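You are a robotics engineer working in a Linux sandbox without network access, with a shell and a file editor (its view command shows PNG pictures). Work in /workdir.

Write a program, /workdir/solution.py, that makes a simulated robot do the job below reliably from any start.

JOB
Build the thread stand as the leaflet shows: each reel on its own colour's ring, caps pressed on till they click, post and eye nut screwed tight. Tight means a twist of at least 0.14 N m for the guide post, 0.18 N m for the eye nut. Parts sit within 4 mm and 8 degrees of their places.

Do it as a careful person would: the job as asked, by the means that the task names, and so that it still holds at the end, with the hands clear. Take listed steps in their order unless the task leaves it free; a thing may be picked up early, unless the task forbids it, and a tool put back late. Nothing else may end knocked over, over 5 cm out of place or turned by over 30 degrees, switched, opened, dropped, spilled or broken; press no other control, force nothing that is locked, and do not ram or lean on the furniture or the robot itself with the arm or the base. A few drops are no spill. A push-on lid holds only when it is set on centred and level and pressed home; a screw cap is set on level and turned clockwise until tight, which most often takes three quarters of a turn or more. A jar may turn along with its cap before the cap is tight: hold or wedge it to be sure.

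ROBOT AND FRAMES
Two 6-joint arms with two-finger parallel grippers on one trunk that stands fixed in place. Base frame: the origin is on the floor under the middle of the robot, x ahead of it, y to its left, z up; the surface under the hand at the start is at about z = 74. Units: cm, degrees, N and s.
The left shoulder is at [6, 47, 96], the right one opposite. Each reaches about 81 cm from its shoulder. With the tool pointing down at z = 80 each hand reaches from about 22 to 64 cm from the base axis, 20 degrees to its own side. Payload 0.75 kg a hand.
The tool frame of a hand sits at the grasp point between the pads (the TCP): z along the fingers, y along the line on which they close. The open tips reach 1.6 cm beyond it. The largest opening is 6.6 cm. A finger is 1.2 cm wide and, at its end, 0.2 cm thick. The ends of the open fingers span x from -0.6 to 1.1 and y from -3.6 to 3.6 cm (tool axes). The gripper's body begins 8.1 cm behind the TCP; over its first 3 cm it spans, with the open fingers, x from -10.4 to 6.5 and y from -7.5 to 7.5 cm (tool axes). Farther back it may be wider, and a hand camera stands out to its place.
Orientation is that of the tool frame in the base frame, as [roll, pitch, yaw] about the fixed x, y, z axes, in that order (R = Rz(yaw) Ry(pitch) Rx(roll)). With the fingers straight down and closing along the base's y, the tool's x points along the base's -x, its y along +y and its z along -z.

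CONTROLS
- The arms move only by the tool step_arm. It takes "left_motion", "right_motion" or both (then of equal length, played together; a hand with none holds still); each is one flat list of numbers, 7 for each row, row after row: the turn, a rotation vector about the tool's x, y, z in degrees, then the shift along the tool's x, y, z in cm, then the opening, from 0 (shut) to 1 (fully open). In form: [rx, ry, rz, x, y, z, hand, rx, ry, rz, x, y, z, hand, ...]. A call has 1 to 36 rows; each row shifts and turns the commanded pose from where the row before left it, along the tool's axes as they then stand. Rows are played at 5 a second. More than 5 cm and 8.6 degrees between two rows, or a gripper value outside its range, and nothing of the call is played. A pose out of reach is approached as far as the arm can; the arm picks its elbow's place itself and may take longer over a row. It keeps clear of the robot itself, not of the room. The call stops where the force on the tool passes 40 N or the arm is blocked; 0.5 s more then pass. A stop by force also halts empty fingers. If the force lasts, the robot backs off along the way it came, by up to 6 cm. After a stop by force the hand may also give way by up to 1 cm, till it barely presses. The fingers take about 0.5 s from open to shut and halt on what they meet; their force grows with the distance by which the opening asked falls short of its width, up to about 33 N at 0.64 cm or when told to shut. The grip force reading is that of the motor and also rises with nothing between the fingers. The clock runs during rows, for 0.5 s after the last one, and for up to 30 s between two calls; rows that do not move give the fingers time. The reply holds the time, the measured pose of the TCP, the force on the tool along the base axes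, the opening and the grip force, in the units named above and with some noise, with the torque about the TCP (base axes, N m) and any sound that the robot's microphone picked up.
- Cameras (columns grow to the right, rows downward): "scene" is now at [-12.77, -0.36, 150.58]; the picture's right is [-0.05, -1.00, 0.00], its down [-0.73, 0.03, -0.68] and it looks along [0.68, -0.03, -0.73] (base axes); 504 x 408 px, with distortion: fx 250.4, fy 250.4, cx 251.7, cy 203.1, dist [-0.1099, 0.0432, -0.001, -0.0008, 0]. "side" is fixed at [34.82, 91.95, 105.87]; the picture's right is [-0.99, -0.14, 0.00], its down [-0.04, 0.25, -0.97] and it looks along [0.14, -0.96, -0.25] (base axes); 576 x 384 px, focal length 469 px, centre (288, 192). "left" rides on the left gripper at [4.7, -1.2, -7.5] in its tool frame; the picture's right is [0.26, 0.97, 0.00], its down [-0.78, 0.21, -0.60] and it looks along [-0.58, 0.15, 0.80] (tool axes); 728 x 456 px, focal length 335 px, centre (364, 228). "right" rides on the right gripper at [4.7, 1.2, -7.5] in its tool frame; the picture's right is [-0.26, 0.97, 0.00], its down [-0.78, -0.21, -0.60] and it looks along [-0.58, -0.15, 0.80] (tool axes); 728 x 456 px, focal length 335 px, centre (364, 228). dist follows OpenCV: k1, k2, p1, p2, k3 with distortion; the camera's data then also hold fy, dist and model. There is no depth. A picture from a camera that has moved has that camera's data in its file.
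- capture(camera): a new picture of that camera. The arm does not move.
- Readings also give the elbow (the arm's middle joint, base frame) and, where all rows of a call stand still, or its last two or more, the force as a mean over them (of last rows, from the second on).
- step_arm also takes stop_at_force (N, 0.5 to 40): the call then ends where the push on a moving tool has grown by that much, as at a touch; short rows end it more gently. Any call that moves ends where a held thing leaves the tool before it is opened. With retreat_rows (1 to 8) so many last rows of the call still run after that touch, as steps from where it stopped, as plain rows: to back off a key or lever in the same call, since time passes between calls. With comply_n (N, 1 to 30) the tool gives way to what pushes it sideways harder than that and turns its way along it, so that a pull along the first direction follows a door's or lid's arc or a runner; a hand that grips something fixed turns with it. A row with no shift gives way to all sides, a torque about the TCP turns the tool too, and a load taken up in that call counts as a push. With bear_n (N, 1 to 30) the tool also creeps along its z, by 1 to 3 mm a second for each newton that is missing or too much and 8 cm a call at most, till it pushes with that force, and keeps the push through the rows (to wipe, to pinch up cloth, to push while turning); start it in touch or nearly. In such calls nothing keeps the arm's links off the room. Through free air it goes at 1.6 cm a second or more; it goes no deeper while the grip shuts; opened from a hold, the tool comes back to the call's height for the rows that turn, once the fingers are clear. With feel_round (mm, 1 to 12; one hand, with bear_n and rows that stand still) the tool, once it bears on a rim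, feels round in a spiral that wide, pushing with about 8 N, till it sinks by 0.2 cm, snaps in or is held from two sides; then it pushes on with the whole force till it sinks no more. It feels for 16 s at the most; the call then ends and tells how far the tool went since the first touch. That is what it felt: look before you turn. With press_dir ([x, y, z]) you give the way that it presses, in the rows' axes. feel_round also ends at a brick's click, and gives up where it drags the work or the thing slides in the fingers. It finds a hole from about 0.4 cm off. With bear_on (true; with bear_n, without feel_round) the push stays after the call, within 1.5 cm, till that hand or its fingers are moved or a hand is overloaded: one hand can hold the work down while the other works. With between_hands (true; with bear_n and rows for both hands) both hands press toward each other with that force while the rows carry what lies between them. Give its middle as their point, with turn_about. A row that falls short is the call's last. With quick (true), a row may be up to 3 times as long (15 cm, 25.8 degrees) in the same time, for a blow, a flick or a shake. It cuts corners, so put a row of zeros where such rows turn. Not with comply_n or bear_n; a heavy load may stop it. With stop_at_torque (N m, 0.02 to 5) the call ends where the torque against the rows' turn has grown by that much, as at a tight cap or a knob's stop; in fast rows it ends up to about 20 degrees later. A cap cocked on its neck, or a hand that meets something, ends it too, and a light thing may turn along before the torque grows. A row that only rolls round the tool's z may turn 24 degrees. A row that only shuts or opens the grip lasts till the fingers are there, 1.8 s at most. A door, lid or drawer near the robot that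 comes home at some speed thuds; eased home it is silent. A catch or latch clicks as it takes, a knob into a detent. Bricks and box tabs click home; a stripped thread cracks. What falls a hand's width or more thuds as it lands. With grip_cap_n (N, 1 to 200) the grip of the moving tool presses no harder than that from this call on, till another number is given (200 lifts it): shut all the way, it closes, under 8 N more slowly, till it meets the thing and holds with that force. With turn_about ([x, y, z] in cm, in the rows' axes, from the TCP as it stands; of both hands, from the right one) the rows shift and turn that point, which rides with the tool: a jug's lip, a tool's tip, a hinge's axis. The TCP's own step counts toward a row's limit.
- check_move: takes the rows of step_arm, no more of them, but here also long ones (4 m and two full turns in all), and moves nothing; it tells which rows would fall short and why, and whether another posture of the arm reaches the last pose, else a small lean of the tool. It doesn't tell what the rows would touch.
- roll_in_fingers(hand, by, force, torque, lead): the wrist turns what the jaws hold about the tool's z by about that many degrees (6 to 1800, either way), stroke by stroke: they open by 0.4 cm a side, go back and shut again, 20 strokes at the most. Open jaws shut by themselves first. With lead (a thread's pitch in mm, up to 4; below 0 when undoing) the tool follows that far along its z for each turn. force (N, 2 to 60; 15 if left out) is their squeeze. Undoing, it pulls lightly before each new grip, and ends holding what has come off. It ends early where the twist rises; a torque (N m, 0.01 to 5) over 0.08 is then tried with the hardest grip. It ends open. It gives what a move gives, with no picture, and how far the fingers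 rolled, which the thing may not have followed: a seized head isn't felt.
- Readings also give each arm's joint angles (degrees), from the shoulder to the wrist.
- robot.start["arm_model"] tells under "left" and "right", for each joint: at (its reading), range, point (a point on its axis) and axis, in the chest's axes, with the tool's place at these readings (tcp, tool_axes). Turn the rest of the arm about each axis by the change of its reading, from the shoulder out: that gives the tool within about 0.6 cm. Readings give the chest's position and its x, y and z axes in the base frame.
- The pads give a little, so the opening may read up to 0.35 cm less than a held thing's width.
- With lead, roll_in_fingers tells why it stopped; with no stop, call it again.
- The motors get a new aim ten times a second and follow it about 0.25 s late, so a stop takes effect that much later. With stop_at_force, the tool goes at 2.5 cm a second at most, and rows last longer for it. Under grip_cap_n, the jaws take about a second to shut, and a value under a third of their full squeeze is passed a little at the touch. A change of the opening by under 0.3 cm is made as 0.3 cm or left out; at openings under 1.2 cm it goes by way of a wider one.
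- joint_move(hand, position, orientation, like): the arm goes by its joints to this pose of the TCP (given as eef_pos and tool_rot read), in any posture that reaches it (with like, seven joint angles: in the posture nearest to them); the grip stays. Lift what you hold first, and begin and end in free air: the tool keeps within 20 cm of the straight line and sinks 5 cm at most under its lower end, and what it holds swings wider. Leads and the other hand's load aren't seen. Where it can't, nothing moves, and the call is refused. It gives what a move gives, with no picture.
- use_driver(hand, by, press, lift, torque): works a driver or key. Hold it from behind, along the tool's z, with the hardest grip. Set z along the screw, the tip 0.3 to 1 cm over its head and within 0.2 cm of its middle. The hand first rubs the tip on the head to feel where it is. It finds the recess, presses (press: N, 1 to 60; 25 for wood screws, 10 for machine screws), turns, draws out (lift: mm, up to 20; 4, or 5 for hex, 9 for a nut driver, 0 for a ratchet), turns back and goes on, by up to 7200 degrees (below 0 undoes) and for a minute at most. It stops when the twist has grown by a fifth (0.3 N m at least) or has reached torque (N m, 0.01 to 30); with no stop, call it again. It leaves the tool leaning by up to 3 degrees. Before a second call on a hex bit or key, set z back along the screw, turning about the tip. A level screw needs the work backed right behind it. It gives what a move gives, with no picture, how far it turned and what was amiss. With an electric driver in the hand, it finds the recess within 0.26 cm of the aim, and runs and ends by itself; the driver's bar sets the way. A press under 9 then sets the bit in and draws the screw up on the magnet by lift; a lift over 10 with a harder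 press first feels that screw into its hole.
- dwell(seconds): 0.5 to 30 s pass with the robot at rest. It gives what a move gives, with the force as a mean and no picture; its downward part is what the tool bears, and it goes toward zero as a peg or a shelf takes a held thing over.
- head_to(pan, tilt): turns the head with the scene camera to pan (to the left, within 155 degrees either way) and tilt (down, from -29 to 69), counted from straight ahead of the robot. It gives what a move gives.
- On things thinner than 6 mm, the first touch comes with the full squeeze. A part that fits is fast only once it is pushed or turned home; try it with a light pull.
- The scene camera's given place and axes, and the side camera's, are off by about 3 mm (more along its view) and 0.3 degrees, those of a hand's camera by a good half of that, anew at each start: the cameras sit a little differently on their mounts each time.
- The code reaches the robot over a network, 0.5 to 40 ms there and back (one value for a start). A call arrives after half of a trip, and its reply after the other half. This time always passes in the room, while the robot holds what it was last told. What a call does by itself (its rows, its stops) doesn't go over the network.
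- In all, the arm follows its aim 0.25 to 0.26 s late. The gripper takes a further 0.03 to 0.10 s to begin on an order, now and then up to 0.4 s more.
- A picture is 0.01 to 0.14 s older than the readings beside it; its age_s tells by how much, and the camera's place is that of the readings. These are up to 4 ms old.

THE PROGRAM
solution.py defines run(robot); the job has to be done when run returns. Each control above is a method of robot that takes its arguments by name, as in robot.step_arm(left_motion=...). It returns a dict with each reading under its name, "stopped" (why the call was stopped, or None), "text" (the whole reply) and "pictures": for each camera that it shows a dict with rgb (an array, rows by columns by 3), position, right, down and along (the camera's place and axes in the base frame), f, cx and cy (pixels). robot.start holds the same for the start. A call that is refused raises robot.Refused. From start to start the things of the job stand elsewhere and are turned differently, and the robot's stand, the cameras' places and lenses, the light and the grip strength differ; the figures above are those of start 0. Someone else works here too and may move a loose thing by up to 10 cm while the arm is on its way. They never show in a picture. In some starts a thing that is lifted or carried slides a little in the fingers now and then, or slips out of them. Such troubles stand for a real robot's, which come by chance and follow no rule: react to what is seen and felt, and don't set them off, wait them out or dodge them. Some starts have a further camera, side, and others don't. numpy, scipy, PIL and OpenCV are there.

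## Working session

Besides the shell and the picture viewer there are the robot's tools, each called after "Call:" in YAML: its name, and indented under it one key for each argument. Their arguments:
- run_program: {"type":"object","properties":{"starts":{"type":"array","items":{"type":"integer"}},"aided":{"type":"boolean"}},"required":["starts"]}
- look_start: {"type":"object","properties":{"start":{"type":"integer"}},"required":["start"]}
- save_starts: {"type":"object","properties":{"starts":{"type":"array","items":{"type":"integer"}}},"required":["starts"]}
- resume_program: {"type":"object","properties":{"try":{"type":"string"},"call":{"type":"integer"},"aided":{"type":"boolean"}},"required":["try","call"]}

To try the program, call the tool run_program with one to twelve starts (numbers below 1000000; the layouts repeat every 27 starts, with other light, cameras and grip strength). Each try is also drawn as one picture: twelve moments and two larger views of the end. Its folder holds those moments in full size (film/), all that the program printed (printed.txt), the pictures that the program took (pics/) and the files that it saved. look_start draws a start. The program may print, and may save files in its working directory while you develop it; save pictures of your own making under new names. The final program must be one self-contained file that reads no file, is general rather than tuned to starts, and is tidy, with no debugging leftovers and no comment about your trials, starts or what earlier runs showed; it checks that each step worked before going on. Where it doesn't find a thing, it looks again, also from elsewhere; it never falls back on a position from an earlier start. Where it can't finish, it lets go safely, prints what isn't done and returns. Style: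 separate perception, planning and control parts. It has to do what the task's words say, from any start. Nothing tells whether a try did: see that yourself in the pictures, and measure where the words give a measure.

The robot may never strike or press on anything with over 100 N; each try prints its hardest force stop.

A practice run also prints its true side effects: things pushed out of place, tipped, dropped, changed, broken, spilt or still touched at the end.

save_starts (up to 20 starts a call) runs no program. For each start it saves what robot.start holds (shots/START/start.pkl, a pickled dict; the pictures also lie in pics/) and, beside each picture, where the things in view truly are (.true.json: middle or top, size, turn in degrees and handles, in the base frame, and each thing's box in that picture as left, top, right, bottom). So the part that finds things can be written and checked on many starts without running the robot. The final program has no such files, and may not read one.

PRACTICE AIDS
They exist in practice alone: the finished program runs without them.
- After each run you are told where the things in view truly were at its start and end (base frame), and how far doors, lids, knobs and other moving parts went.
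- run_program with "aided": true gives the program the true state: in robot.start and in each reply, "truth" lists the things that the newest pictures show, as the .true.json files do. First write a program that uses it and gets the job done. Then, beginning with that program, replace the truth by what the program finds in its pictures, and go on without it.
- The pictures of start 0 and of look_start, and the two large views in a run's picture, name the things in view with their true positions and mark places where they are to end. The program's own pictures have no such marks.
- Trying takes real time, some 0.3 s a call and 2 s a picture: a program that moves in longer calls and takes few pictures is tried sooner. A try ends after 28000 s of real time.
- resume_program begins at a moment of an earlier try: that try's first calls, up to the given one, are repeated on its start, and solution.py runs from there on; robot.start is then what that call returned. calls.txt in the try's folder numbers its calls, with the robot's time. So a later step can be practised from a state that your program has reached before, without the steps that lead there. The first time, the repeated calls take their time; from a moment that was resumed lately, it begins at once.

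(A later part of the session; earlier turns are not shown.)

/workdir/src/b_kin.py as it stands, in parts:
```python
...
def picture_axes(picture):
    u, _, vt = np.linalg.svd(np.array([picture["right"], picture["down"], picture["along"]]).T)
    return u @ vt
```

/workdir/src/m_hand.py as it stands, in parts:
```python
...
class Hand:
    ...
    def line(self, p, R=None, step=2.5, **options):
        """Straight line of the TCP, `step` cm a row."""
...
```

```bash
cd /workdir; cat src/a_head.py src/b_kin.py src/m_hand.py
```

```text
"""Builds the thread stand with a two-armed robot.

Units are cm, radians (degrees where named so) and newtons.  The file has five
parts: kinematics, shapes, perception, planning and control; the job is at the end.
"""
import itertools
import math

import cv2
import numpy as np
from scipy.optimize import least_squares
from scipy.spatial import ConvexHull
from scipy.spatial.transform import Rotation

UP = np.array([0.0, 0.0, 1.0])
SIDES = ("left", "right")


# =============================================================================
# Kinematics
# =============================================================================

def unit(v):
    return v / np.linalg.norm(v, axis=-1, keepdims=True)


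def exp_rot(w):
    return cv2.Rodrigues(np.asarray(w, float))[0]


def log_rot(R):
    return Rotation.from_matrix(R).as_rotvec()


def rot_y(a):
    c, s = math.cos(a), math.sin(a)
    return np.array([[c, 0, s], [0, 1, 0], [-s, 0, c]])


def rot_z(a):
    c, s = math.cos(a), math.sin(a)
    return np.array([[c, -s, 0], [s, c, 0], [0, 0, 1]])


def wrap(a):
    return (a + np.pi) % (2 * np.pi) - np.pi


def angle_between(a, b):
    return math.acos(np.clip(unit(a) @ unit(b), -1, 1))


def across(axis):
    """Two unit vectors at right angles to the axis and to each other."""
    u = unit(np.cross(axis, UP if abs(axis[2]) < 0.9 else [1.0, 0, 0]))
    return u, np.cross(axis, u)


def tool_rot(heading, lean):
    """Fingers down, then leaning so that they point toward the heading."""
    return rot_z(heading) @ rot_y(np.pi - lean)


class Chain:
    """One arm.  Joint vectors hold what the motors read; `error` holds how the
    real arm differs: 6 joint zeros, the shoulder's shift (3) and tilt (2), and the
    hand camera's shift (3) and turn (3) on its mount."""

    ELBOW_BEND = math.atan2(6, 30)
    LOW = np.radians([-170, -100, 24, -168, 14, -168])
    HIGH = np.radians([170, 68, 165, 168, 122, 168])

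    def __init__(self, start, side):
        model = start["arm_model"][side]
        point = np.array(model["point"])
        self.shoulder = point[1] + start["chest position"]
        self.upper = np.linalg.norm(point[3] - point[1])
        self.fore = np.linalg.norm(point[5] - point[3])
        self.hand = np.linalg.norm(model["tcp"] - point[5])
        self.error = np.zeros(17)
        p, R = self.reading(start, side)
        eye = start["pictures"][side]
        self.eye_at = R.T @ (eye["position"] - p)
        self.eye_rot = R.T @ picture_axes(eye)

    @staticmethod
    def reading(reply, side):
        R = Rotation.from_euler("xyz", reply[side + "_tool_rot"], degrees=True).as_matrix()
        return np.array(reply[side + "_eef_pos"]), R

    def joints_at(self, q):
        """Elbow, wrist, TCP and tool axes of the ideal arm."""
        A = rot_z(q[0])
        elbow = self.shoulder + self.upper * (A @ rot_y(q[1] + self.ELBOW_BEND))[:, 2]
        A = A @ rot_y(q[1] + q[2])
        wrist = elbow + self.fore * A[:, 2]
        R = A @ rot_z(q[3]) @ rot_y(q[4]) @ rot_z(q[5])
        return elbow, wrist, wrist + self.hand * R[:, 2], R

    def ideal_pose(self, q):
        return self.joints_at(q)[2:]

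    def ideal_joints(self, p, R):
        """Inverse kinematics of the ideal arm; None beyond its reach."""
        w = p - self.hand * R[:, 2] - self.shoulder
        c = (w @ w - self.upper ** 2 - self.fore ** 2) / (2 * self.upper * self.fore)
        if abs(c) > 1.002:
            return None
        bend = math.acos(min(1.0, max(-1.0, c)))
        q1 = math.atan2(w[1], w[0])
        q2 = (math.atan2(math.hypot(w[0], w[1]), w[2]) - self.ELBOW_BEND
              - math.atan2(self.fore * math.sin(bend), self.upper + self.fore * math.cos(bend)))
        q3 = bend + self.ELBOW_BEND
        M = (rot_z(q1) @ rot_y(q2 + q3)).T @ R
        return np.array([q1, q2, q3, math.atan2(M[1, 2], M[0, 2]),
                         math.acos(min(1.0, max(-1.0, M[2, 2]))), math.atan2(M[2, 1], -M[2, 0])])

    def pose(self, q, error=None):
        """Where the tool truly is at these readings."""
        e = self.error if error is None else error
        p, R = self.ideal_pose(q + e[:6])
        tilt = exp_rot([e[9], e[10], 0])
        return self.shoulder + e[6:9] + tilt @ (p - self.shoulder), tilt @ R

    def eye(self, q, error=None):
        """Where the hand camera truly is at these readings."""
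        e = self.error if error is None else error
        p, R = self.pose(q, e)
        return p + R @ (self.eye_at + e[11:14]), R @ exp_rot(e[14:17]) @ self.eye_rot

    def solve(self, p, R, limits=True):
        """The readings that truly put the tool there; None if there are none."""
        e = self.error
        tilt = exp_rot([-e[9], -e[10], 0])
        q = self.ideal_joints(self.shoulder + tilt @ (p - self.shoulder - e[6:9]), tilt @ R)
        if q is None:
            return None
        q -= e[:6]
        if limits and (np.any(q < self.LOW) or np.any(q > self.HIGH)):
            return None
        return q

    def jacobian(self, q, point):
        """Shift of a point that rides with the tool, and the tool's turn, per joint."""
        q = q + self.error[:6]
        elbow, wrist, _, R = self.joints_at(q)
        A = rot_z(q[0])
        B = A @ rot_y(q[1] + q[2]) @ rot_z(q[3])
        axes = np.array([UP, A[:, 1], A[:, 1], B[:, 2], B[:, 1], R[:, 2]])
        pivots = np.array([self.shoulder, self.shoulder, elbow, wrist, wrist, wrist]) + self.error[6:9]
        return np.vstack([np.cross(axes, point - pivots).T, axes.T])


def picture_axes(picture):
    u, _, vt = np.linalg.svd(np.array([picture["right"], picture["down"], picture["along"]]).T)
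    return u @ vt


# =============================================================================
# Control
# =============================================================================

class Hand:
    """Moves one arm so that the real tool, not the read one, gets where it is sent."""

    FRICTION = np.radians([0.2, 0.6, 0.55, 0.3, 0.15, 0.4])   # how far a moving joint trails its aim
    STIFFNESS = np.array([43, 265, 227, 10.4, 37, 10.4])       # N m per radian
    MAX_OPENING = 6.6

    def __init__(self, robot, side):
        self.robot, self.side = robot, side
        self.chain = Chain(robot.start, side)
        self.reply = robot.start
        self.q = self.chain.ideal_joints(*Chain.reading(robot.start, side))
        self.goal = self.q.copy()       # where the joints should be
        self.aim = self.q.copy()        # what the motors are told
        self.sag = np.zeros(6)          # aim minus reading, friction apart
        self.way = np.zeros(6)          # the way each joint moved last
        self.opening = self.width

    @property
    def width(self):
        return self.reply[self.side + "_grip_width"]

    @property
    def force(self):
        return np.array(self.reply.get(self.side + "_mean force", self.reply[self.side + "_ft_force"]))

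    def pose(self):
        return self.chain.pose(self.q)

    def take(self, reply, rebase=False):
        """Take in a reply's readings; after a stop the aim starts anew from them."""
        self.reply = reply
        q = self.chain.ideal_joints(*Chain.reading(reply, self.side))
        self.q = self.q if q is None else q
        if rebase or reply["stopped"] or "out of reach" in reply["text"]:
            self.goal, self.aim, self.way = self.q.copy(), self.q.copy(), np.zeros(6)
            return False
        return True

    def play(self, aims, rest=0, **options):
        """One row for each aim, more where a row would be too long.  True if all ran."""
        opening = min(1.0, max(0.0, self.opening / self.MAX_OPENING))
        rows, after = [], []
        p0, R0 = self.chain.ideal_pose(self.aim)
        for aim in aims:
            p1, R1 = self.chain.ideal_pose(aim)
            turn = log_rot(R0.T @ R1)
            n = int(max(np.linalg.norm(p1 - p0) / 4.8, np.degrees(np.linalg.norm(turn)) / 8.4)) + 1
            for k in range(n):
                shift = (R0 @ exp_rot(turn * k / n)).T @ (p1 - p0) / n
                rows.append([*np.degrees(turn / n), *shift, opening])
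                after.append(aim)
            p0, R0 = p1, R1
        rows += [[0, 0, 0, 0, 0, 0, opening]] * rest
        after += [after[-1] if after else self.aim] * rest
        for k in range(0, len(rows), 36):
            motion = [float(v) for row in rows[k:k + 36] for v in row]
            reply = self.robot.step_arm(**{self.side + "_motion": motion}, **options)
            self.aim = after[k:k + 36][-1].copy()
            if not self.take(reply):
                return False
        return True

    def follow(self, path, rest=1, free=True, **options):
        """Go through these joint vectors, leading each joint by its friction."""
        aims, moved = [], np.zeros(6)
        for q in path:
            step = q - self.goal
            moved = np.where(step * moved >= 0, moved + step, step)
            self.way = np.clip(self.way + step / np.radians(0.05), -1, 1)
            self.goal = q.copy()
            aims.append(q + self.sag + self.FRICTION * self.way)
        done = self.play(aims, rest, **options)
        if done and free:
            sure = np.abs(moved) > np.radians(1.0)
            self.sag += np.clip(self.goal - self.q, -0.02, 0.02) * np.where(sure, 0.7, 0.0)
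        return done

    def line(self, p, R=None, step=2.5, **options):
        """Straight line of the TCP, `step` cm a row."""
        p0, R0 = self.chain.pose(self.goal)
        turn = log_rot(R0.T @ (R0 if R is None else R))
        n = int(max(np.linalg.norm(p - p0) / step, np.degrees(np.linalg.norm(turn)) / 7)) + 1
        path = [self.chain.solve(p0 + (p - p0) * t, R0 @ exp_rot(turn * t), limits=False)
                for t in np.arange(1, n + 1) / n]
        if any(q is None for q in path):
            return False
        return self.follow(path, **options)

    def trim(self, p, R, point=None, tolerance=0.06, height=0.15, tries=6):
        """Bring a point of the tool (tool axes) to where it is at the pose p, R.
        The big joints stick and slip, so the last millimetres are left to the small ones."""
        point = np.zeros(3) if point is None else point
        weight = np.array([1, 1, tolerance / height, 1.5, 1.5, 1.0])
        for _ in range(tries):
            now, Rn = self.pose()
            at = now + Rn @ point
            miss = np.r_[p + R @ point - at, log_rot(R @ Rn.T)]
            if np.hypot(*miss[:2]) < tolerance and abs(miss[2]) < height and np.linalg.norm(miss[3:]) < 0.03:
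                return True
            J = self.chain.jacobian(self.q, at) * weight[:, None]
            for used in ([0, 3, 4, 5], [0, 1, 3, 4, 5], [0, 2, 3, 4, 5], [0, 1, 2, 3, 4, 5]):
                step = np.zeros(6)
                step[used] = np.linalg.solve(J[:, used].T @ J[:, used] + np.eye(len(used)), J[:, used].T @ (miss * weight))
                left = miss - J @ step / weight
                if np.hypot(*left[:2]) < tolerance / 2 and abs(left[2]) < 0.8 * height and np.linalg.norm(left[3:]) < 0.025:
                    break
            way = np.clip(step / np.radians(0.05), -1, 1)
            self.goal, self.way = self.q + step, way
            before = self.q
            if not self.play([self.goal + self.sag + self.FRICTION * way], 1):
                return False
            self.sag += np.clip(step - (self.q - before), -0.01, 0.01) * 0.6 * np.abs(way)
        return False

    def grip(self, opening, **options):
        self.opening = opening
        self.play([], 4, **options)
        return self.width
```

```bash
cd /workdir; cat dev/lib.py dev/exp.py dev/ringfit.py; cat solution.py
```

```text
import glob, sys, pickle, time, os
for _f in sorted(glob.glob('/workdir/src/[a-z]_*.py')): exec(compile(open(_f).read(),_f,'exec'))
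np.set_printoptions(precision=2,suppress=True,linewidth=200)
rad=np.radians; deg=np.degrees
exec(open('/workdir/dev/lib.py').read())
class Log:
    def __init__(s,robot):
        s.r=robot; s.start=robot.start; s.Refused=robot.Refused; s.log=[]; s.last=robot.start
    def __getattr__(s,n):
        def f(**k):
            r=getattr(s.r,n)(**k); s.log.append((n,k,{a:b for a,b in r.items() if a!='pictures'}))
            if n!='capture':
                s.last=r
                x=[l for l in r['text'].split('\n') if not l.startswith(('left_','right_','chest','head','time','left joints','right joints'))]
                if x or r['stopped']: print('   #%d'%len(s.log),n,r['stopped'],x)
            return r
        return f
def setup(robot,s=54):
    cal=pickle.load(open('/workdir/dev/cal0.pkl','rb')); r=Log(robot)
    st0=pickle.load(open(f'/workdir/runs/004_start{s}/log.pkl','rb'))[0][2]
    now=r.start; r.start=st0
    H={h:Hand(r,h) for h in SIDES}
    for h in SIDES: H[h].chain.error=cal[s,h].copy(); H[h].chain.error[8]+=0.3; H[h].take(now,rebase=True); H[h].opening=H[h].width
    return r,H['left'],H['right']
def T(az,lean): return tool_rot(rad(az),rad(lean))
def V(*a): return np.array(a,float)
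def truth(r,name,cam='scene'):
    t=r.capture(camera=cam); t=t.get('truth') or r.dwell(seconds=0.5)['truth']
    return [(x['name'],x['centre'],x['yaw'],x['tilt']) for x in t if name in x['name']]
G=V(0.45,0,1.1)
def at(h,pt,R,step=3.0,trim=False,off=G,**k):
    ok=h.line(pt-R@off,R,step,**k)
    if trim: h.trim(pt-R@off,R,off,tolerance=0.1,height=0.12,tries=4)
    return ok
def gp(h,off=G):
    p,R=h.pose(); return p+R@off
def which(robot):
    for s in(0,27,54,81):
        if np.allclose(pickle.load(open(f'/workdir/runs/004_start{s}/log.pkl','rb'))[0][2]['left_eef_pos'],robot.start['left_eef_pos'],atol=0.05): return s
def pick(h,pt,R,w,up=4):
    h.opening=w; at(h,pt+up*UP,R); at(h,pt,R,1.0,trim=True); print('pick at',gp(h)-pt,'width',h.grip(0),h.reply[h.side+'_gripper_force'])
def put(h,pt,R,w,up=3):
    at(h,pt+up*UP,R); at(h,pt+0.3*UP,R,1.0,trim=True); at(h,pt-0.1*UP,R,0.2,free=False); print('put at',gp(h)-pt,h.force); h.grip(w); at(h,pt+4*UP,R,1.0)
def drag(h,pts,R):
    pick(h,pts[0],R,2.5)
    for p in pts[1:]: at(h,p,R,0.6,free=False); print('drag',gp(h)-p,h.force,h.width)
    h.grip(2.5); at(h,gp(h)+6*UP,R,1.5)
def feel(r,h,n,mm=4):
    R=h.pose()[1]; t=r.last['time']; a=gp(h)
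    h.take(r.step_arm(**{h.side+'_motion':[0,0,0,0,0,0,0]*3},bear_n=n,feel_round=mm,press_dir=[float(v) for v in R.T@-UP]),True)
    print('  feel',round(h.reply['time']-t,1),gp(h)-a,h.force,h.width)
def shove(r,h,F):
    J=h.chain.jacobian(h.q,gp(h)); q=h.q.copy()
    for f in F:
        h.play([q+h.sag+(J[:3].T@V(0,0,-f))/100/h.STIFFNESS+h.FRICTION*V(0,1,1,0,0,0)],1); print('  shove',f,gp(h),h.force)
    h.goal=h.q.copy()
import sys; sys.path.insert(0,'/workdir/dev')
from rig import *
import cv2
from scipy.ndimage import map_coordinates, gaussian_filter
from scipy.optimize import least_squares
def camR(p):
    R=np.array([p['right'],p['down'],p['along']]).T; u,_,vt=np.linalg.svd(R); return u@vt
def proj(X,c,R,p):
    Y=(X-c)@R; return np.stack([p['f']*Y[...,0]/Y[...,2]+p['cx']-0.5,p['f']*Y[...,1]/Y[...,2]+p['cy']-0.5],-1)
SG=np.array([[1,1],[1,-1],[-1,-1],[-1,1]],float) # green blue silver teal
def masks(rgb):
    h=cv2.cvtColor(rgb,cv2.COLOR_RGB2HSV).astype(int); H,S,V=h[...,0],h[...,1],h[...,2]
    return [(H>38)&(H<70)&(S>100)&(V>130),(H>108)&(H<135)&(S>80)&(V>130),(S<50)&(V>150),(H>80)&(H<102)&(S>80)&(V>130)]
def edges(rgb,c,R,p,B,geo,rng=4):
    a,ro,ri=geo; im=gaussian_filter(rgb.astype(float),(0.7,0.7,0)); out=[]
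    th=np.linspace(0,2*np.pi,48,endpoint=False); U=np.stack([np.cos(th),np.sin(th),0*th],1); T=np.stack([-np.sin(th),np.cos(th),0*th],1)
    for k in range(4):
        C=B+np.r_[SG[k]*a,0]
        for j,(r,sg) in enumerate(((ro,-1),(ri,1))):
            X=C+r*U; uv=proj(X,c,R,p); t=proj(X+0.01*T,c,R,p)-uv; n=np.stack([t[:,1],-t[:,0]],1); n/=np.linalg.norm(n,axis=1)[:,None]
            n*=np.sign(((proj(X+0.01*U,c,R,p)-uv)*n).sum(1))[:,None]
            s=np.arange(-rng,rng+0.01,0.25); P=uv[:,None]+s[None,:,None]*n[:,None]
            ch=[1,2,2,2][k]
            v=map_coordinates(im[...,ch],[P[...,1],P[...,0]],order=1,cval=np.nan); g=sg*np.gradient(v,axis=1)*4
            g=gaussian_filter(g,(0,2))
            for i in range(48):
                if np.isnan(g[i]).any(): continue
                m=g[i].argmax()
                if m in(0,len(s)-1) or g[i,m]<12 or v[i].min()<45: continue
                d=0.5*(g[i,m-1]-g[i,m+1])/(g[i,m-1]-2*g[i,m]+g[i,m+1])
                out.append((k,j,th[i],*(uv[i]+(s[m]+d*0.25)*n[i]),*n[i]))
    return np.array(out)
def resid(E,c,R,p,B,geo):
    a,ro,ri=geo; r=np.where(E[:,1]==0,ro,ri)
    X=B+np.c_[SG[E[:,0].astype(int)]*a+r[:,None]*np.c_[np.cos(E[:,2]),np.sin(E[:,2])],0*r]
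    return ((proj(X,c,R,p)-E[:,3:5])*E[:,5:7]).sum(1)
def fit(p,B,geo):
    c=p['position'].copy(); R=camR(p); rgb=p['rgb']; M=[cv2.GaussianBlur(m.astype(np.float32),(0,0),1.5) for m in masks(rgb)]
    th=np.linspace(0,2*np.pi,24,endpoint=False); U=np.stack([np.cos(th),np.sin(th),0*th],1)
    cen=[];
    S=np.zeros((121,121)); each=[]
    for k in range(4):
        C=B+np.r_[SG[k]*geo[0],0]; s=0
        for r,w in(((geo[1]+geo[2])/2,1),(1.0,-1)):
            for u,v in proj(C+r*U,c,R,p): s=s+w*cv2.getRectSubPix(np.pad(M[k],100),(121,121),(u+100,v+100))/24
        each.append(s); S+=cv2.GaussianBlur(s,(0,0),3)
    y,x=np.unravel_index(S.argmax(),S.shape); O=[];X=[]
    for k in range(4):
        s=each[k][max(0,y-9):y+10,max(0,x-9):x+10]; yy,xx=np.unravel_index(s.argmax(),s.shape)
        C=B+np.r_[SG[k]*geo[0],0]
        if s.max()>0.3: O.append(proj(C,c,R,p)+[xx+max(0,x-9)-60,yy+max(0,y-9)-60]); X.append(C)
    if len(O)<3: return None
    X=np.array(X);O=np.array(O)
    v=least_squares(lambda v:np.r_[(proj(X,c+v[:3],R@rv(v[3:]),p)-O).ravel(),v[:3]*1.0],np.zeros(6)).x
    c=c+v[:3];R=R@rv(v[3:])
    for rng in(5,4,3,2.5):
        E=edges(rgb,c,R,p,B,geo,rng)
        o=least_squares(lambda v:resid(E,c+v[:3],R@rv(v[3:]),p,B,geo),np.zeros(6),loss='cauchy',f_scale=0.5); v=o.x
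        c=c+v[:3];R=R@rv(v[3:])
    return c,R,E,np.median(np.abs(o.fun))
if __name__=='__main__':
    np.set_printoptions(precision=2,suppress=True,linewidth=200)
    B=np.array([47.5,2.5,78.1]); geo=[4.5,2.3,1.6]
    L=pickle.load(open('/workdir/runs/004_start0/log.pkl','rb'))
    for it in range(2):
        F=[]
        for nm,k,r,tag in L[1:]:
            if nm=='capture' and k['camera'] in('left','right'):
                p=r['pictures'][k['camera']]; f=fit(p,B,geo)
                if f and len(f[2])>250 and f[3]<0.6: F.append((p,)+f)
        print(len(F),np.median([f[4] for f in F]))
        def res(v):
            return np.concatenate([resid(f[3],f[1]+v[2+6*i:5+6*i],f[2]@rv(v[5+6*i:8+6*i]),f[0],B,[geo[0],v[0],v[1]]) for i,f in enumerate(F[:10])])
        v=least_squares(res,np.r_[geo[1:],np.zeros(60)],loss='cauchy',f_scale=0.5).x; geo[1:]=v[:2]; print(geo)
    for p,c,R,E,m in F: print(len(E),round(m,2),c-p['position'],np.degrees(logR(R@camR(p).T)),np.degrees(logR(camR(p).T@R)))
exec(open('/workdir/dev/exp.py').read())
def run(robot):
    s=which(robot); r,L,Rh=setup(robot,s)
    Rh.line(V(30,-45,100),T(0,0),4); L.line(V(35,20,100),T(0,0),4)
    if s in(54,0):
        B=V(47.5,2.5,0)
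        for i,(y,sg,e) in enumerate([(16.5,(1,-1),(0,0)),(21.5,(-1,-1),(0.15,0.15)),(26.5,(1,1),(-0.2,0.2)),(31.5,(-1,1),(0.2,-0.2))]):
            R=T(-25,32); at(L,V(51.5,y,90),R); pick(L,V(51.5,y,79.0),R,3.2,up=6); z0=gp(L)[2]
            at(L,V(51.5,y,84),R,1.0); at(L,V(51.5,y,91),R,2.0)
            H=B+V(4.21*sg[0]+e[0],4.21*sg[1]+e[1],0); H[2]=78.4+(z0-75.2)
            R=T(-45,32); at(L,V(H[0],H[1],91),R)
            at(L,H+0.2*UP,R,1.0,trim=True); r.capture(camera='left'); print(gp(L)-H)
            if s==54: feel(r,L,15)
            else: shove(r,L,[2,4,8]); feel(r,L,15)
            print(gp(L)-H); r.capture(camera='left')
            at(L,gp(L),R,0.5,free=False); L.grip(3.2); at(L,V(H[0],H[1],91),R,1.5)
        print(truth(r,'spindle'))
        for c,sg in(((46.6,24.1,75.1),(-1,1)),((38.1,41.8,74.0),(1,1))):
            R=T(-25,25); at(L,V(c[0],c[1],89),R); pick(L,V(c[0],c[1],c[2]+0.7),R,4); z0=gp(L)[2]-c[2]; at(L,V(c[0],c[1],89),R)
            R=T(-45,25); H=B+V(4.21*sg[0],4.21*sg[1],85.15+z0); at(L,H+3*UP,R); at(L,H+0.2*UP,R,1.0,trim=True); r.capture(camera='left'); print(gp(L)-H)
            if s==54: feel(r,L,22)
            else: shove(r,L,[2,4,8,12,16,20,25])
            print(gp(L)-H); r.capture(camera='left'); at(L,gp(L),R,0.5,free=False); L.grip(4); at(L,V(H[0],H[1],91),R,1.5); print(truth(r,'cap','left'))
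    else:
        R=T(75,0); at(Rh,V(40.9,-11.1,86),R); pick(Rh,V(40.9,-11.1,76.2),R,4.5); at(Rh,V(40.9,-12,84),R); put(Rh,V(36,-30,76.2),R,4.5)
        R=T(47,48); at(Rh,V(48,-33,84),R); pick(Rh,V(52.5,-31.1,76.35),R,4.2); at(Rh,V(50,-31,82),R); r.capture(camera='right')
        R=T(20,-37); at(Rh,V(42,-24,82),R); put(Rh,V(42,-24,75.9),R,4.2); print(truth(r,'nut'))
        Rh.line(V(30,-45,100),T(0,0),4)
        drag(L,[V(47.5,2.5,78.95),V(39,1.5,79.1),V(38.5,-7,79.1)],T(-45,25)); L.line(V(40,20,95),T(-25,25)); b=truth(r,'base'); print(b); B=V(*b[0][1])
        L.opening=6.6; L.line(V(33,10,90),T(-60,45))
        R=T(38,2); at(Rh,V(45,-18,96),T(38,2)); pick(Rh,V(51.5,-11.5,87.2),R,4.5,up=4.5); z0=gp(Rh)[2]
        at(Rh,V(51.5,-11.5,90),R,0.6); at(Rh,V(50.5,-12,93),R,1.0); H=V(B[0],B[1],79.4+z0-75.1); at(Rh,H+1.5*UP,R,1.5); at(Rh,H+0.3*UP,R,1,trim=True); r.capture(camera='left'); r.capture(camera='right')
        feel(r,Rh,8); print(gp(Rh)-H); r.capture(camera='left'); print(truth(r,'post'),len(r.log))
        for i in range(3):
            Rh.take(r.roll_in_fingers(hand='right',by=720,force=25,torque=0.2,lead=1.0),True); print(Rh.reply['time'],gp(Rh)-H,Rh.width,truth(r,'post'),truth(r,'base'))
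            if Rh.reply['stopped']: break
        r.capture(camera='left'); Rh.grip(5); at(Rh,gp(Rh)+5*UP,R,1)
        P=truth(r,'post')[0][1]; top=P[2]+7.6; print(len(r.log))
        R=T(30,15); at(Rh,V(45,-25,95),R); d=truth(r,'disc')[0][1]; at(Rh,V(d[0],d[1],85),R); pick(Rh,V(d[0],d[1],75.65),R,5.2); z0=gp(Rh)[2]-75.1
        at(Rh,V(48,-24,96),R); H=V(P[0],P[1],top+z0); at(Rh,H+2*UP,R); at(Rh,H+0.3*UP,R,1,trim=True); r.capture(camera='left'); r.capture(camera='right')
        feel(r,Rh,6); print(gp(Rh)-H); r.capture(camera='left'); at(Rh,gp(Rh),R,0.5,free=False); Rh.grip(5.2); at(Rh,H+3*UP,R,1); print(truth(r,'disc'),len(r.log))
        R=T(35,0); at(Rh,V(42,-24,96),R); d=truth(r,'nut')[0][1]; at(Rh,V(d[0],d[1],85),R); pick(Rh,V(d[0],d[1],75.7),R,4.2); z0=gp(Rh)[2]-75.1
        at(Rh,V(42,-24,96),R); H=V(P[0],P[1],top+z0); at(Rh,H+2*UP,R); at(Rh,H+0.3*UP,R,1,trim=True); r.capture(camera='left'); r.capture(camera='right')
        feel(r,Rh,6); print(gp(Rh)-H); r.capture(camera='left'); print(truth(r,'nut'),len(r.log))
        for i in range(3):
            Rh.take(r.roll_in_fingers(hand='right',by=720,force=25,torque=0.24,lead=0.8),True); print(Rh.reply['time'],gp(Rh)-H,Rh.width,truth(r,'nut'),truth(r,'base'))
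            if Rh.reply['stopped']: break
        r.capture(camera='left'); Rh.grip(5); at(Rh,gp(Rh)+4*UP,R,1); r.capture(camera='left')
```

View /workdir/start0/pics/000_scene.png

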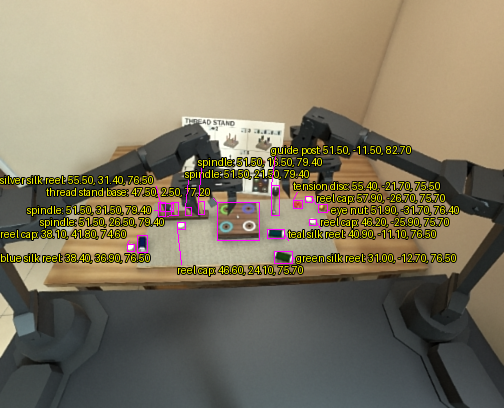

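```bash
cd /workdir; ls runs/008_start81 runs/008_start81/pics; cat runs/008_start81/printed.txt | tail -40; cat dev/mosaic.py; cat shots/0/pics/000_scene.true.json | head -60
```

```text
runs/008_start81:
calls.txt
film
film.png
pics
printed.txt
solution.py

runs/008_start81/pics:
000_left.json
000_left.png
000_right.json
000_right.png
000_scene.json
000_scene.png
000_side.json
000_side.png
033_right.json
033_right.png
047_scene.json
047_scene.png
061_scene.json
061_scene.png
080_left.json
080_left.png
081_right.json
081_right.png
084_left.json
084_left.png
085_scene.json
085_scene.png
088_scene.json
088_scene.png
089_scene.json
089_scene.png
090_left.json
090_left.png
093_scene.json
093_scene.png
095_scene.json
095_scene.png
113_left.json
113_left.png
114_right.json
114_right.png
117_left.json
117_left.png
121_scene.json
121_scene.png
123_scene.json
123_scene.png
138_left.json
138_left.png
139_right.json
139_right.png
142_left.json
142_left.png
143_scene.json
143_scene.png
146_scene.json
146_scene.png
147_scene.json
147_scene.png
148_left.json
148_left.png
150_left.json
150_left.png
pick at [-0.03  0.09 -0.03] width 2.7 33.1
put at [ 0.08  0.12 -0.02] [-4.1 -2.   2.7]
pick at [-0.02  0.01 -0.03] width 2.4 33.1
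put at [ 0.09  0.14 -0.1 ] [ 9.9  4.6 -2.5]
[('eye nut', [42.1, -23.9, 76.7], 8.0, 0)]
pick at [-0.04 -0.06  0.07] width 0.72 32.9
drag [ 1.86  1.17 -0.02] [ 9.9 -4.4 -4. ] 0.72
drag [ 1.81  1.31 -0.04] [-6.  17.2  4.5] 0.72
[('thread stand base', [40.3, -5.7, 77.2], -90.0, 0)]
pick at [-0.23  0.14  0.14] width 2.46 32.9
   #67 step_arm None ['the right tool went since the first touch: [0.02, 0.01, -0.21]']
  feel 17.5 [ 0.33  0.25 -0.57] [ 0.88 -0.64  9.04] 2.43
[ 0.29  0.19 -0.2 ]
[('guide post', [40.7, -5.5, 87.0], -94.0, 1)] 69
   #70 roll_in_fingers the grip shut on nothing ['fingers rolled: 8.0', 'strokes: 1', 'stopped: the grip shut on nothing']
131.6 [ 0.33  0.17 -0.22] 0.0 [('guide post', [49.8, -2.6, 78.1], -53.0, 108)] [('thread stand base', [40.3, -5.7, 77.2], -90.0, 0)]
76
pick at [ 0.22 -0.04  0.17] width 3.45 32.7
  feel 12.6 [-0.01  0.82 -7.37] [3.43 2.56 3.28] 3.45
[ 0.25  0.66 -6.78]
[('tension disc', [49.6, -0.3, 75.5], -133.0, 180)] 101
pick at [-0.01 -0.07 -0.07] width 2.43 32.8
   #119 step_arm None ['the right tool went since the first touch: [-0.61, 0.74, -0.37]']
  feel 18.3 [-0.47  1.36 -7.33] [-2.33 -2.72  3.42] 2.43
[-0.53  1.28 -7.05]
[('eye nut', [49.3, -1.5, 80.2], 9.0, 13)] 121
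   #122 roll_in_fingers the grip shut on nothing ['fingers rolled: 140.0', 'strokes: 2', 'stopped: the grip shut on nothing']
232.1 [-0.41  2.31 -7.9 ] 0.3 [('eye nut', [49.6, 0.5, 77.7], -90.0, 8)] [('thread stand base', [40.0, -5.8, 77.2], -89.0, 0)]
import sys, cv2, numpy as np
def mosaic(files, out, cols=2, scale=1.0, flip=True, crop=None):
    ims=[]
    for f in files:
        a=cv2.imread(f)
        if crop: a=a[crop[1]:crop[3],crop[0]:crop[2]]
        if flip and ('left' in f or 'right' in f): a=a[::-1,::-1]
        a=cv2.resize(a,None,fx=scale,fy=scale,interpolation=cv2.INTER_CUBIC if scale>1 else cv2.INTER_AREA)
        cv2.putText(a,f.split('/')[-1][:-4],(3,14),0,0.5,(0,255,255),1)
        ims.append(a)
    h=max(i.shape[0] for i in ims); w=max(i.shape[1] for i in ims)
    rows=(len(ims)+cols-1)//cols
    g=np.zeros((rows*h,cols*w,3),np.uint8)
    for k,i in enumerate(ims): g[k//cols*h:k//cols*h+i.shape[0],k%cols*w:k%cols*w+i.shape[1]]=i
    cv2.imwrite(out,g)
if __name__=='__main__':
    import argparse
    ap=argparse.ArgumentParser(); ap.add_argument('files',nargs='+'); ap.add_argument('-c',type=int,default=2); ap.add_argument('-s',type=float,default=1); ap.add_argument('--crop',default=None); ap.add_argument('-o',default='view/m.png')
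    a=ap.parse_args()
    mosaic(a.files,a.o,a.c,a.s,crop=[int(v) for v in a.crop.split(',')] if a.crop else None)
{"time_s": 0.0, "things": [{"name": "thread stand base", "centre": [47.5, 2.5, 77.2], "size": [15.0, 15.0, 4.3], "yaw": -90.0, "tilt": 0, "foot_top_z": [75.1, 79.4], "box": [217, 202, 259, 240]}, {"name": "spindle", "centre": [51.5, 31.5, 79.4], "size": [1.4, 1.4, 8.3], "yaw": -90.0, "tilt": 0, "foot_top_z": [75.2, 83.5], "box": [158, 202, 165, 216]}, {"name": "teal silk reel", "centre": [40.9, -11.1, 76.5], "size": [2.7, 2.7, 5.8], "yaw": -2.0, "tilt": 90, "foot_top_z": [75.1, 77.8], "box": [267, 229, 284, 238]}, {"name": "spindle", "centre": [51.5, 26.5, 79.4], "size": [1.4, 1.4, 8.3], "yaw": -90.0, "tilt": 0, "foot_top_z": [75.2, 83.5], "box": [171, 202, 178, 215]}, {"name": "silver silk reel", "centre": [55.5, 31.4, 76.5], "size": [2.7, 2.7, 5.8], "yaw": -2.0, "tilt": 90, "foot_top_z": [75.1, 77.8], "box": [160, 203, 173, 211]}, {"name": "spindle", "centre": [51.5, 21.5, 79.4], "size": [1.4, 1.4, 8.3], "yaw": -90.0, "tilt": 0, "foot_top_z": [75.2, 83.5], "box": [185, 207, 191, 215]}, {"name": "blue silk reel", "centre": [38.4, 36.9, 76.5], "size": [2.7, 2.7, 5.8], "yaw": 69.0, "tilt": 90, "foot_top_z": [75.1, 77.8], "box": [137, 235, 147, 252]}, {"name": "spindle", "centre": [51.5, 16.5, 79.4], "size": [1.4, 1.4, 8.3], "yaw": -90.0, "tilt": 0, "foot_top_z": [75.2, 83.5], "box": [198, 201, 204, 214]}, {"name": "green silk reel", "centre": [31.0, -12.7, 76.5], "size": [2.7, 2.7, 5.8], "yaw": -3.0, "tilt": 90, "foot_top_z": [75.1, 77.8], "box": [274, 251, 292, 263]}, {"name": "tension disc", "centre": [55.4, -21.7, 75.5], "size": [3.7, 3.7, 0.9], "yaw": -169.0, "tilt": 0, "foot_top_z": [75.1, 76.0], "box": [293, 200, 302, 208]}, {"name": "reel cap", "centre":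 [46.6, 24.1, 75.7], "size": [2.6, 2.5, 1.2], "yaw": 33.0, "tilt": 0, "foot_top_z": [75.1, 76.3], "box": [177, 222, 185, 229]}, {"name": "reel cap", "centre": [38.1, 41.8, 74.6], "size": [2.6, 2.5, 1.2], "yaw": -128.0, "tilt": 0, "foot_top_z": [74.0, 75.2], "box": [127, 244, 134, 251]}, {"name": "reel cap", "centre": [57.9, -26.7, 75.7], "size": [2.6, 2.5, 1.2], "yaw": 164.0, "tilt": 0, "foot_top_z": [75.1, 76.3], "box": [305, 196, 312, 202]}, {"name": "reel cap", "centre": [46.2, -25.9, 75.7], "size": [2.6, 2.5, 1.2], "yaw": 78.0, "tilt": 0, "foot_top_z": [75.1, 76.3], "box": [309, 219, 316, 225]}, {"name": "guide post", "centre": [51.5, -11.5, 82.7], "size": [2.6, 2.6, 15.2], "yaw": -90.0, "tilt": 0, "foot_top_z": [75.1, 90.3], "box": [271, 185, 279, 215]}, {"name": "eye nut", "centre": [51.9, -31.7, 76.4], "size": [2.5, 2.5, 3.1], "yaw": -133.0, "tilt": 90, "foot_top_z": [75.1, 77.6], "box": [318, 204, 327, 212]}]}
```

```bash
cd /workdir; python3 dev/mosaic.py runs/008_start81/pics/{080_left,081_right,084_left,033_right}.png -c 2 -s 1 -o view/m.png
```

```text
(no output)
```

View /workdir/view/m.png

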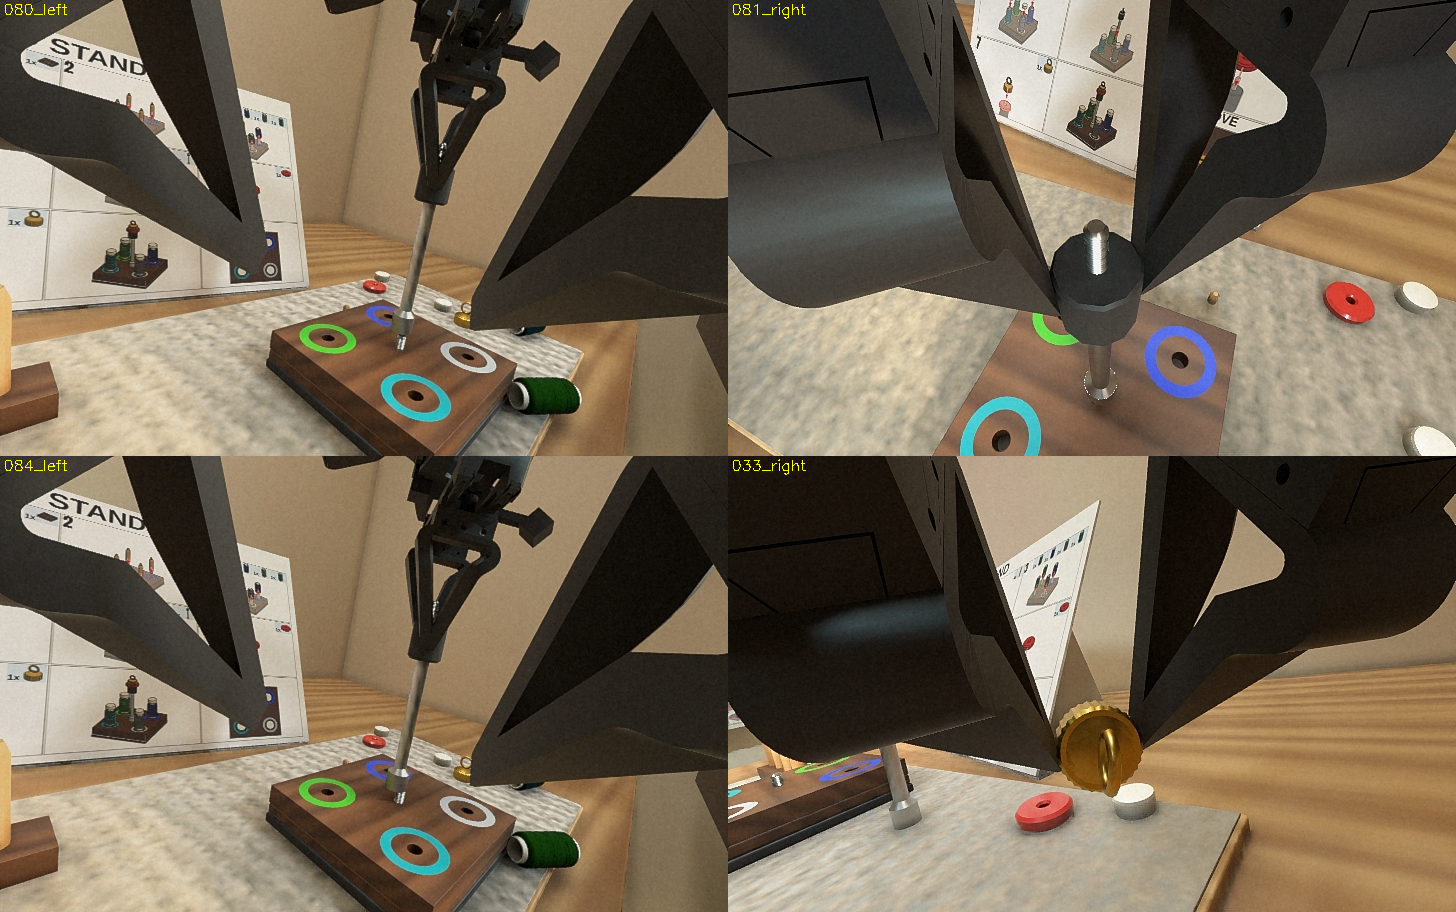

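```bash
cd /workdir; cat > dev/top.py <<'E'
exec(open('/workdir/dev/lib.py').read())
import json
def top(p,z,xr=(20,90),yr=(-60,60),k=4):
    X,Y=np.meshgrid(np.arange(xr[1],xr[0],-1/k),np.arange(yr[1],yr[0],-1/k),indexing='ij')
    P=np.stack([X,Y,0*X+z],-1); R=picture_axes(p); C=(P-p['position'])@R
    uv=cv2.projectPoints(C.reshape(-1,3),np.zeros(3),np.zeros(3),np.array([[p['f'],0,p['cx']-.5],[0,p.get('fy',p['f']),p['cy']-.5],[0,0,1]]),np.array(p.get('dist',[0]*5),float))[0].reshape(*X.shape,2).astype(np.float32)
    return cv2.remap(p['rgb'],uv[...,0],uv[...,1],cv2.INTER_CUBIC)
if __name__=='__main__':
    ims=[]
    for s in map(int,sys.argv[1:]):
        st=pickle.load(open(f'shots/{s}/start.pkl','rb')); im=top(st['pictures']['scene'],75.1)[...,::-1].copy()
        for x in range(20,90,10): cv2.line(im,(0,(90-x)*4),(8,(90-x)*4),(0,0,255)); cv2.putText(im,str(x),(9,(90-x)*4+3),0,0.3,(0,0,255))
        for y in range(-50,60,10): cv2.line(im,((60-y)*4,272),((60-y)*4,280),(0,0,255))
        cv2.putText(im,str(s),(40,14),0,0.5,(0,255,255)); ims.append(im)
    cv2.imwrite('view/m.png',np.vstack([np.hstack(ims[i:i+3]) for i in range(0,len(ims),3)]))
    print(st['pictures']['scene'].keys(), st.keys())
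E
python3 dev/top.py 0 1 2 3 5 7 9 13 16 20 22 25
```

```text
dict_keys(['position', 'right', 'down', 'along', 'f', 'cx', 'cy', 'fy', 'dist', 'model', 'age_s', 'rgb']) dict_keys(['stopped', 'text', 'time', 'left_eef_pos', 'left_tool_rot', 'left_ft_force', 'left_moment', 'left_grip_width', 'left_gripper_force', 'left_joint angles', 'left_elbow', 'right_eef_pos', 'right_tool_rot', 'right_ft_force', 'right_moment', 'right_grip_width', 'right_gripper_force', 'right_joint angles', 'right_elbow', 'chest position', 'chest axes', 'head pan, tilt', 'pictures', 'arm_model'])
```

View /workdir/view/m.png

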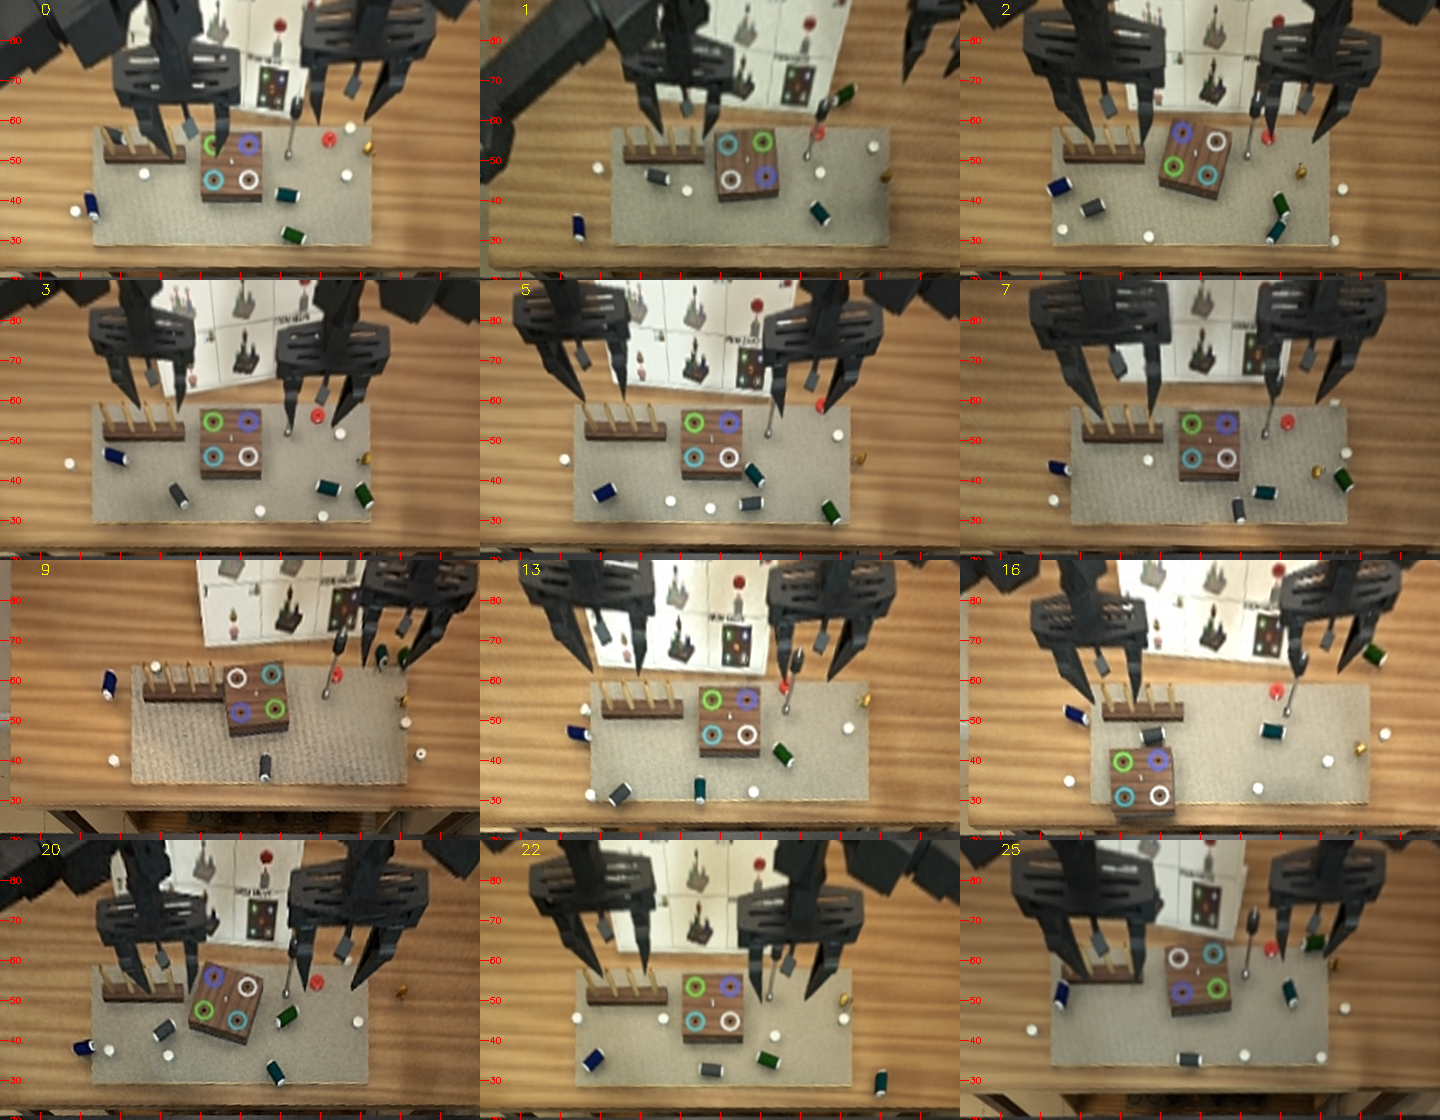

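```bash
cd /workdir; tail -22 runs/008_start0/printed.txt | cut -c1-400; ls runs/007_start54/pics runs/007_start27/pics runs/007_start81/pics runs/008_start54/pics runs/003_start0/pics | grep png | tr '\n' ' '
```

```text
   #128 step_arm None ['stops so far: 1, the hardest at 45 N']
   #129 step_arm None ['stops so far: 1, the hardest at 45 N']
[-0.13 -0.22  0.06]
   #131 step_arm None ['stops so far: 1, the hardest at 45 N']
  shove 2 [51.37  6.48 85.66] [ 1.2 -1.1  1.9]
   #132 step_arm None ['stops so far: 1, the hardest at 45 N']
  shove 4 [51.26  6.67 85.32] [ 1.6 -2.   1.5]
   #133 step_arm None ['stops so far: 1, the hardest at 45 N']
  shove 8 [50.96  7.02 84.48] [ 1.6 -0.9  1.9]
   #134 step_arm None ['stops so far: 1, the hardest at 45 N']
  shove 12 [50.64  7.45 83.6 ] [ 1.  -2.2  2.1]
   #135 step_arm None ['stops so far: 1, the hardest at 45 N']
  shove 16 [50.19  7.81 82.59] [ 2.3 -1.8  3.2]
   #136 step_arm None ['stops so far: 1, the hardest at 45 N']
  shove 20 [49.95  8.18 81.9 ] [0.4 0.3 1.7]
   #137 step_arm None ['stops so far: 1, the hardest at 45 N']
  shove 25 [49.47  8.78 80.75] [ 1.5 -1.3  1.6]
[-2.24  2.07 -5.01]
   #139 step_arm None ['stops so far: 1, the hardest at 45 N']
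   #140 step_arm None ['stops so far: 1, the hardest at 45 N']
   #141 step_arm None ['stops so far: 1, the hardest at 45 N']
[('reel cap', [43.1, 7.0, 84.9], 80.0, 0), ('reel cap', [42.3, 39.9, 74.6], -1.0, 0), ('reel cap', [57.9, -26.7, 75.7], 164.0, 0), ('reel cap', [46.2, -25.9, 75.7], 78.0, 0)]
000_left.png 000_right.png 000_scene.png 000_side.png 005_scene.png 008_right.png 010_right.png 013_right.png 015_right.png 017_right.png 021_right.png 023_right.png 027_left.png 029_left.png 031_left.png 032_side.png 036_left.png 000_left.png 000_right.png 000_scene.png 000_side.png 015_right.png 030_right.png 031_scene.png 034_scene.png 045_right.png 060_right.png 061_scene.png 000_left.png 000_right.png 000_scene.png 000_side.png 015_scene.png 034_left.png 035_right.png 044_left.png 045_right.png 050_scene.png 070_left.png 071_right.png 080_left.png 081_right.png 086_scene.png 098_left.png 099_right.png 109_left.png 110_right.png 115_scene.png 132_left.png 133_right.png 143_left.png 144_right.png 148_scene.png 000_left.png 000_right.png 000_scene.png 000_side.png 036_scene.png 056_left.png 057_right.png 063_left.png 064_right.png 065_scene.png 068_scene.png 074_scene.png 075_scene.png 077_scene.png 078_scene.png 080_scene.png 081_scene.png 083_scene.png 084_scene.png 085_left.png 000_left.png 000_right.png 000_scene.png 000_side.png 021_left.png 024_left.png 045_left.png 048_left.png 071_left.png 074_left.png 093_left.png 096_left.png 100_scene.png 117_left.png 120_left.png 124_left.png 141_left.png 144_left.png 148_left.png 
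```

```bash
cd /workdir; grep -n -v "stops so far: 1" runs/008_start0/printed.txt | sed -n 28,60p | cut -c1-500; grep -n "N\b" runs/008_start0/printed.txt | head -2 | cut -c1-600; python3 dev/mosaic.py runs/008_start54/pics/{021_left,117_left}.png runs/007_start27/pics/{015_right,030_right,045_right,060_right}.png runs/007_start54/pics/{056_left,057_right}.png -c 4 -s 1.2 --crop 200,40,500,400 -o view/m.png
```

```text
28:  shove 4 [43.23  6.86 81.72] [ 0.1 -0.1  3.4]
29:  shove 8 [43.02  7.04 81.33] [ 1.2 -1.1  3.6]
30:   #83 step_arm None ['the left tool went since the first touch: [-0.04, -0.03, -0.67]']
31:  feel 17.2 [-0.05  0.01 -0.85] [ 1.28 -1.37  9.67] 1.27
32:[-0.52  0.54 -1.77]
33:[('spindle', [43.1, 6.9, 81.0], -113.0, 0), ('spindle', [50.5, 7.0, 82.5], -120.0, 0), ('spindle', [45.2, -3.4, 79.0], -135.0, 90), ('spindle', [51.5, -1.5, 81.0], -119.0, 0)]
34:pick at [0.04 0.08 0.02] width 2.44 33.2
35:[0.   0.03 0.13]
36:  shove 2 [43.17  6.93 85.88] [1.3 0.  2.8]
37:  shove 4 [42.92  7.02 85.54] [ 0.7 -0.6  2.1]
38:  shove 8 [42.75  7.21 85.19] [ 0.5 -1.2  5.6]
39:  shove 12 [42.77  7.28 85.16] [ 1.5 -3.6  8.5]
40:   #107 step_arm None ['heard: snap']
41:  shove 16 [42.58  7.4  84.98] [ 2.3 -2.5 12.8]
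42:  shove 20 [42.51  7.54 84.95] [ 2.4 -2.2 16.3]
43:  shove 25 [42.35  7.79 84.86] [ 1.3 -1.5 20.6]
44:[-0.94  1.08 -1.03]
45:[('reel cap', [43.1, 7.0, 84.9], 80.0, 0), ('reel cap', [38.1, 41.8, 74.6], -128.0, 0), ('reel cap', [57.9, -26.7, 75.7], 164.0, 0), ('reel cap', [46.2, -25.9, 75.7], 78.0, 0)]
47:pick at [-0.45  1.26 -0.11] width 2.6 0.0
55:[-0.13 -0.22  0.06]
57:  shove 2 [51.37  6.48 85.66] [ 1.2 -1.1  1.9]
59:  shove 4 [51.26  6.67 85.32] [ 1.6 -2.   1.5]
61:  shove 8 [50.96  7.02 84.48] [ 1.6 -0.9  1.9]
63:  shove 12 [50.64  7.45 83.6 ] [ 1.  -2.2  2.1]
65:  shove 16 [50.19  7.81 82.59] [ 2.3 -1.8  3.2]
67:  shove 20 [49.95  8.18 81.9 ] [0.4 0.3 1.7]
69:  shove 25 [49.47  8.78 80.75] [ 1.5 -1.3  1.6]
70:[-2.24  2.07 -5.01]
74:[('reel cap', [43.1, 7.0, 84.9], 80.0, 0), ('reel cap', [42.3, 39.9, 74.6], -1.0, 0), ('reel cap', [57.9, -26.7, 75.7], 164.0, 0), ('reel cap', [46.2, -25.9, 75.7], 78.0, 0)]
46:   #122 step_arm stopped in row 1 (left hand): the force on the tool passed its limit at 45 N (the readings are from after the stop); the commanded pose is now the measured one ['stops so far: 1, the hardest at 45 N', 'stopped in row 1 (left hand): the force on the tool passed its limit at 45 N (the readings are from after the stop); the commanded pose is now the measured one']
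48:   #123 step_arm None ['stops so far: 1, the hardest at 45 N'][ WARN:0@0.122] global loadsave.cpp:275 findDecoder imread_('runs/007_start54/pics/056_left.png'): can't open/read file: check file path/integrity
Traceback (most recent call last):
  File "/workdir/dev/mosaic.py", line 20, in <module>
    mosaic(a.files,a.o,a.c,a.s,crop=[int(v) for v in a.crop.split(',')] if a.crop else None)
    ~~~~~~^^^^^^^^^^^^^^^^^^^^^^^^^^^^^^^^^^^^^^^^^^^^^^^^^^^^^^^^^^^^^^^^^^^^^^^^^^^^^^^^^^
  File "/workdir/dev/mosaic.py", line 6, in mosaic
    if crop: a=a[crop[1]:crop[3],crop[0]:crop[2]]
               ~^^^^^^^^^^^^^^^^^^^^^^^^^^^^^^^^^
TypeError: 'NoneType' object is not subscriptable
```

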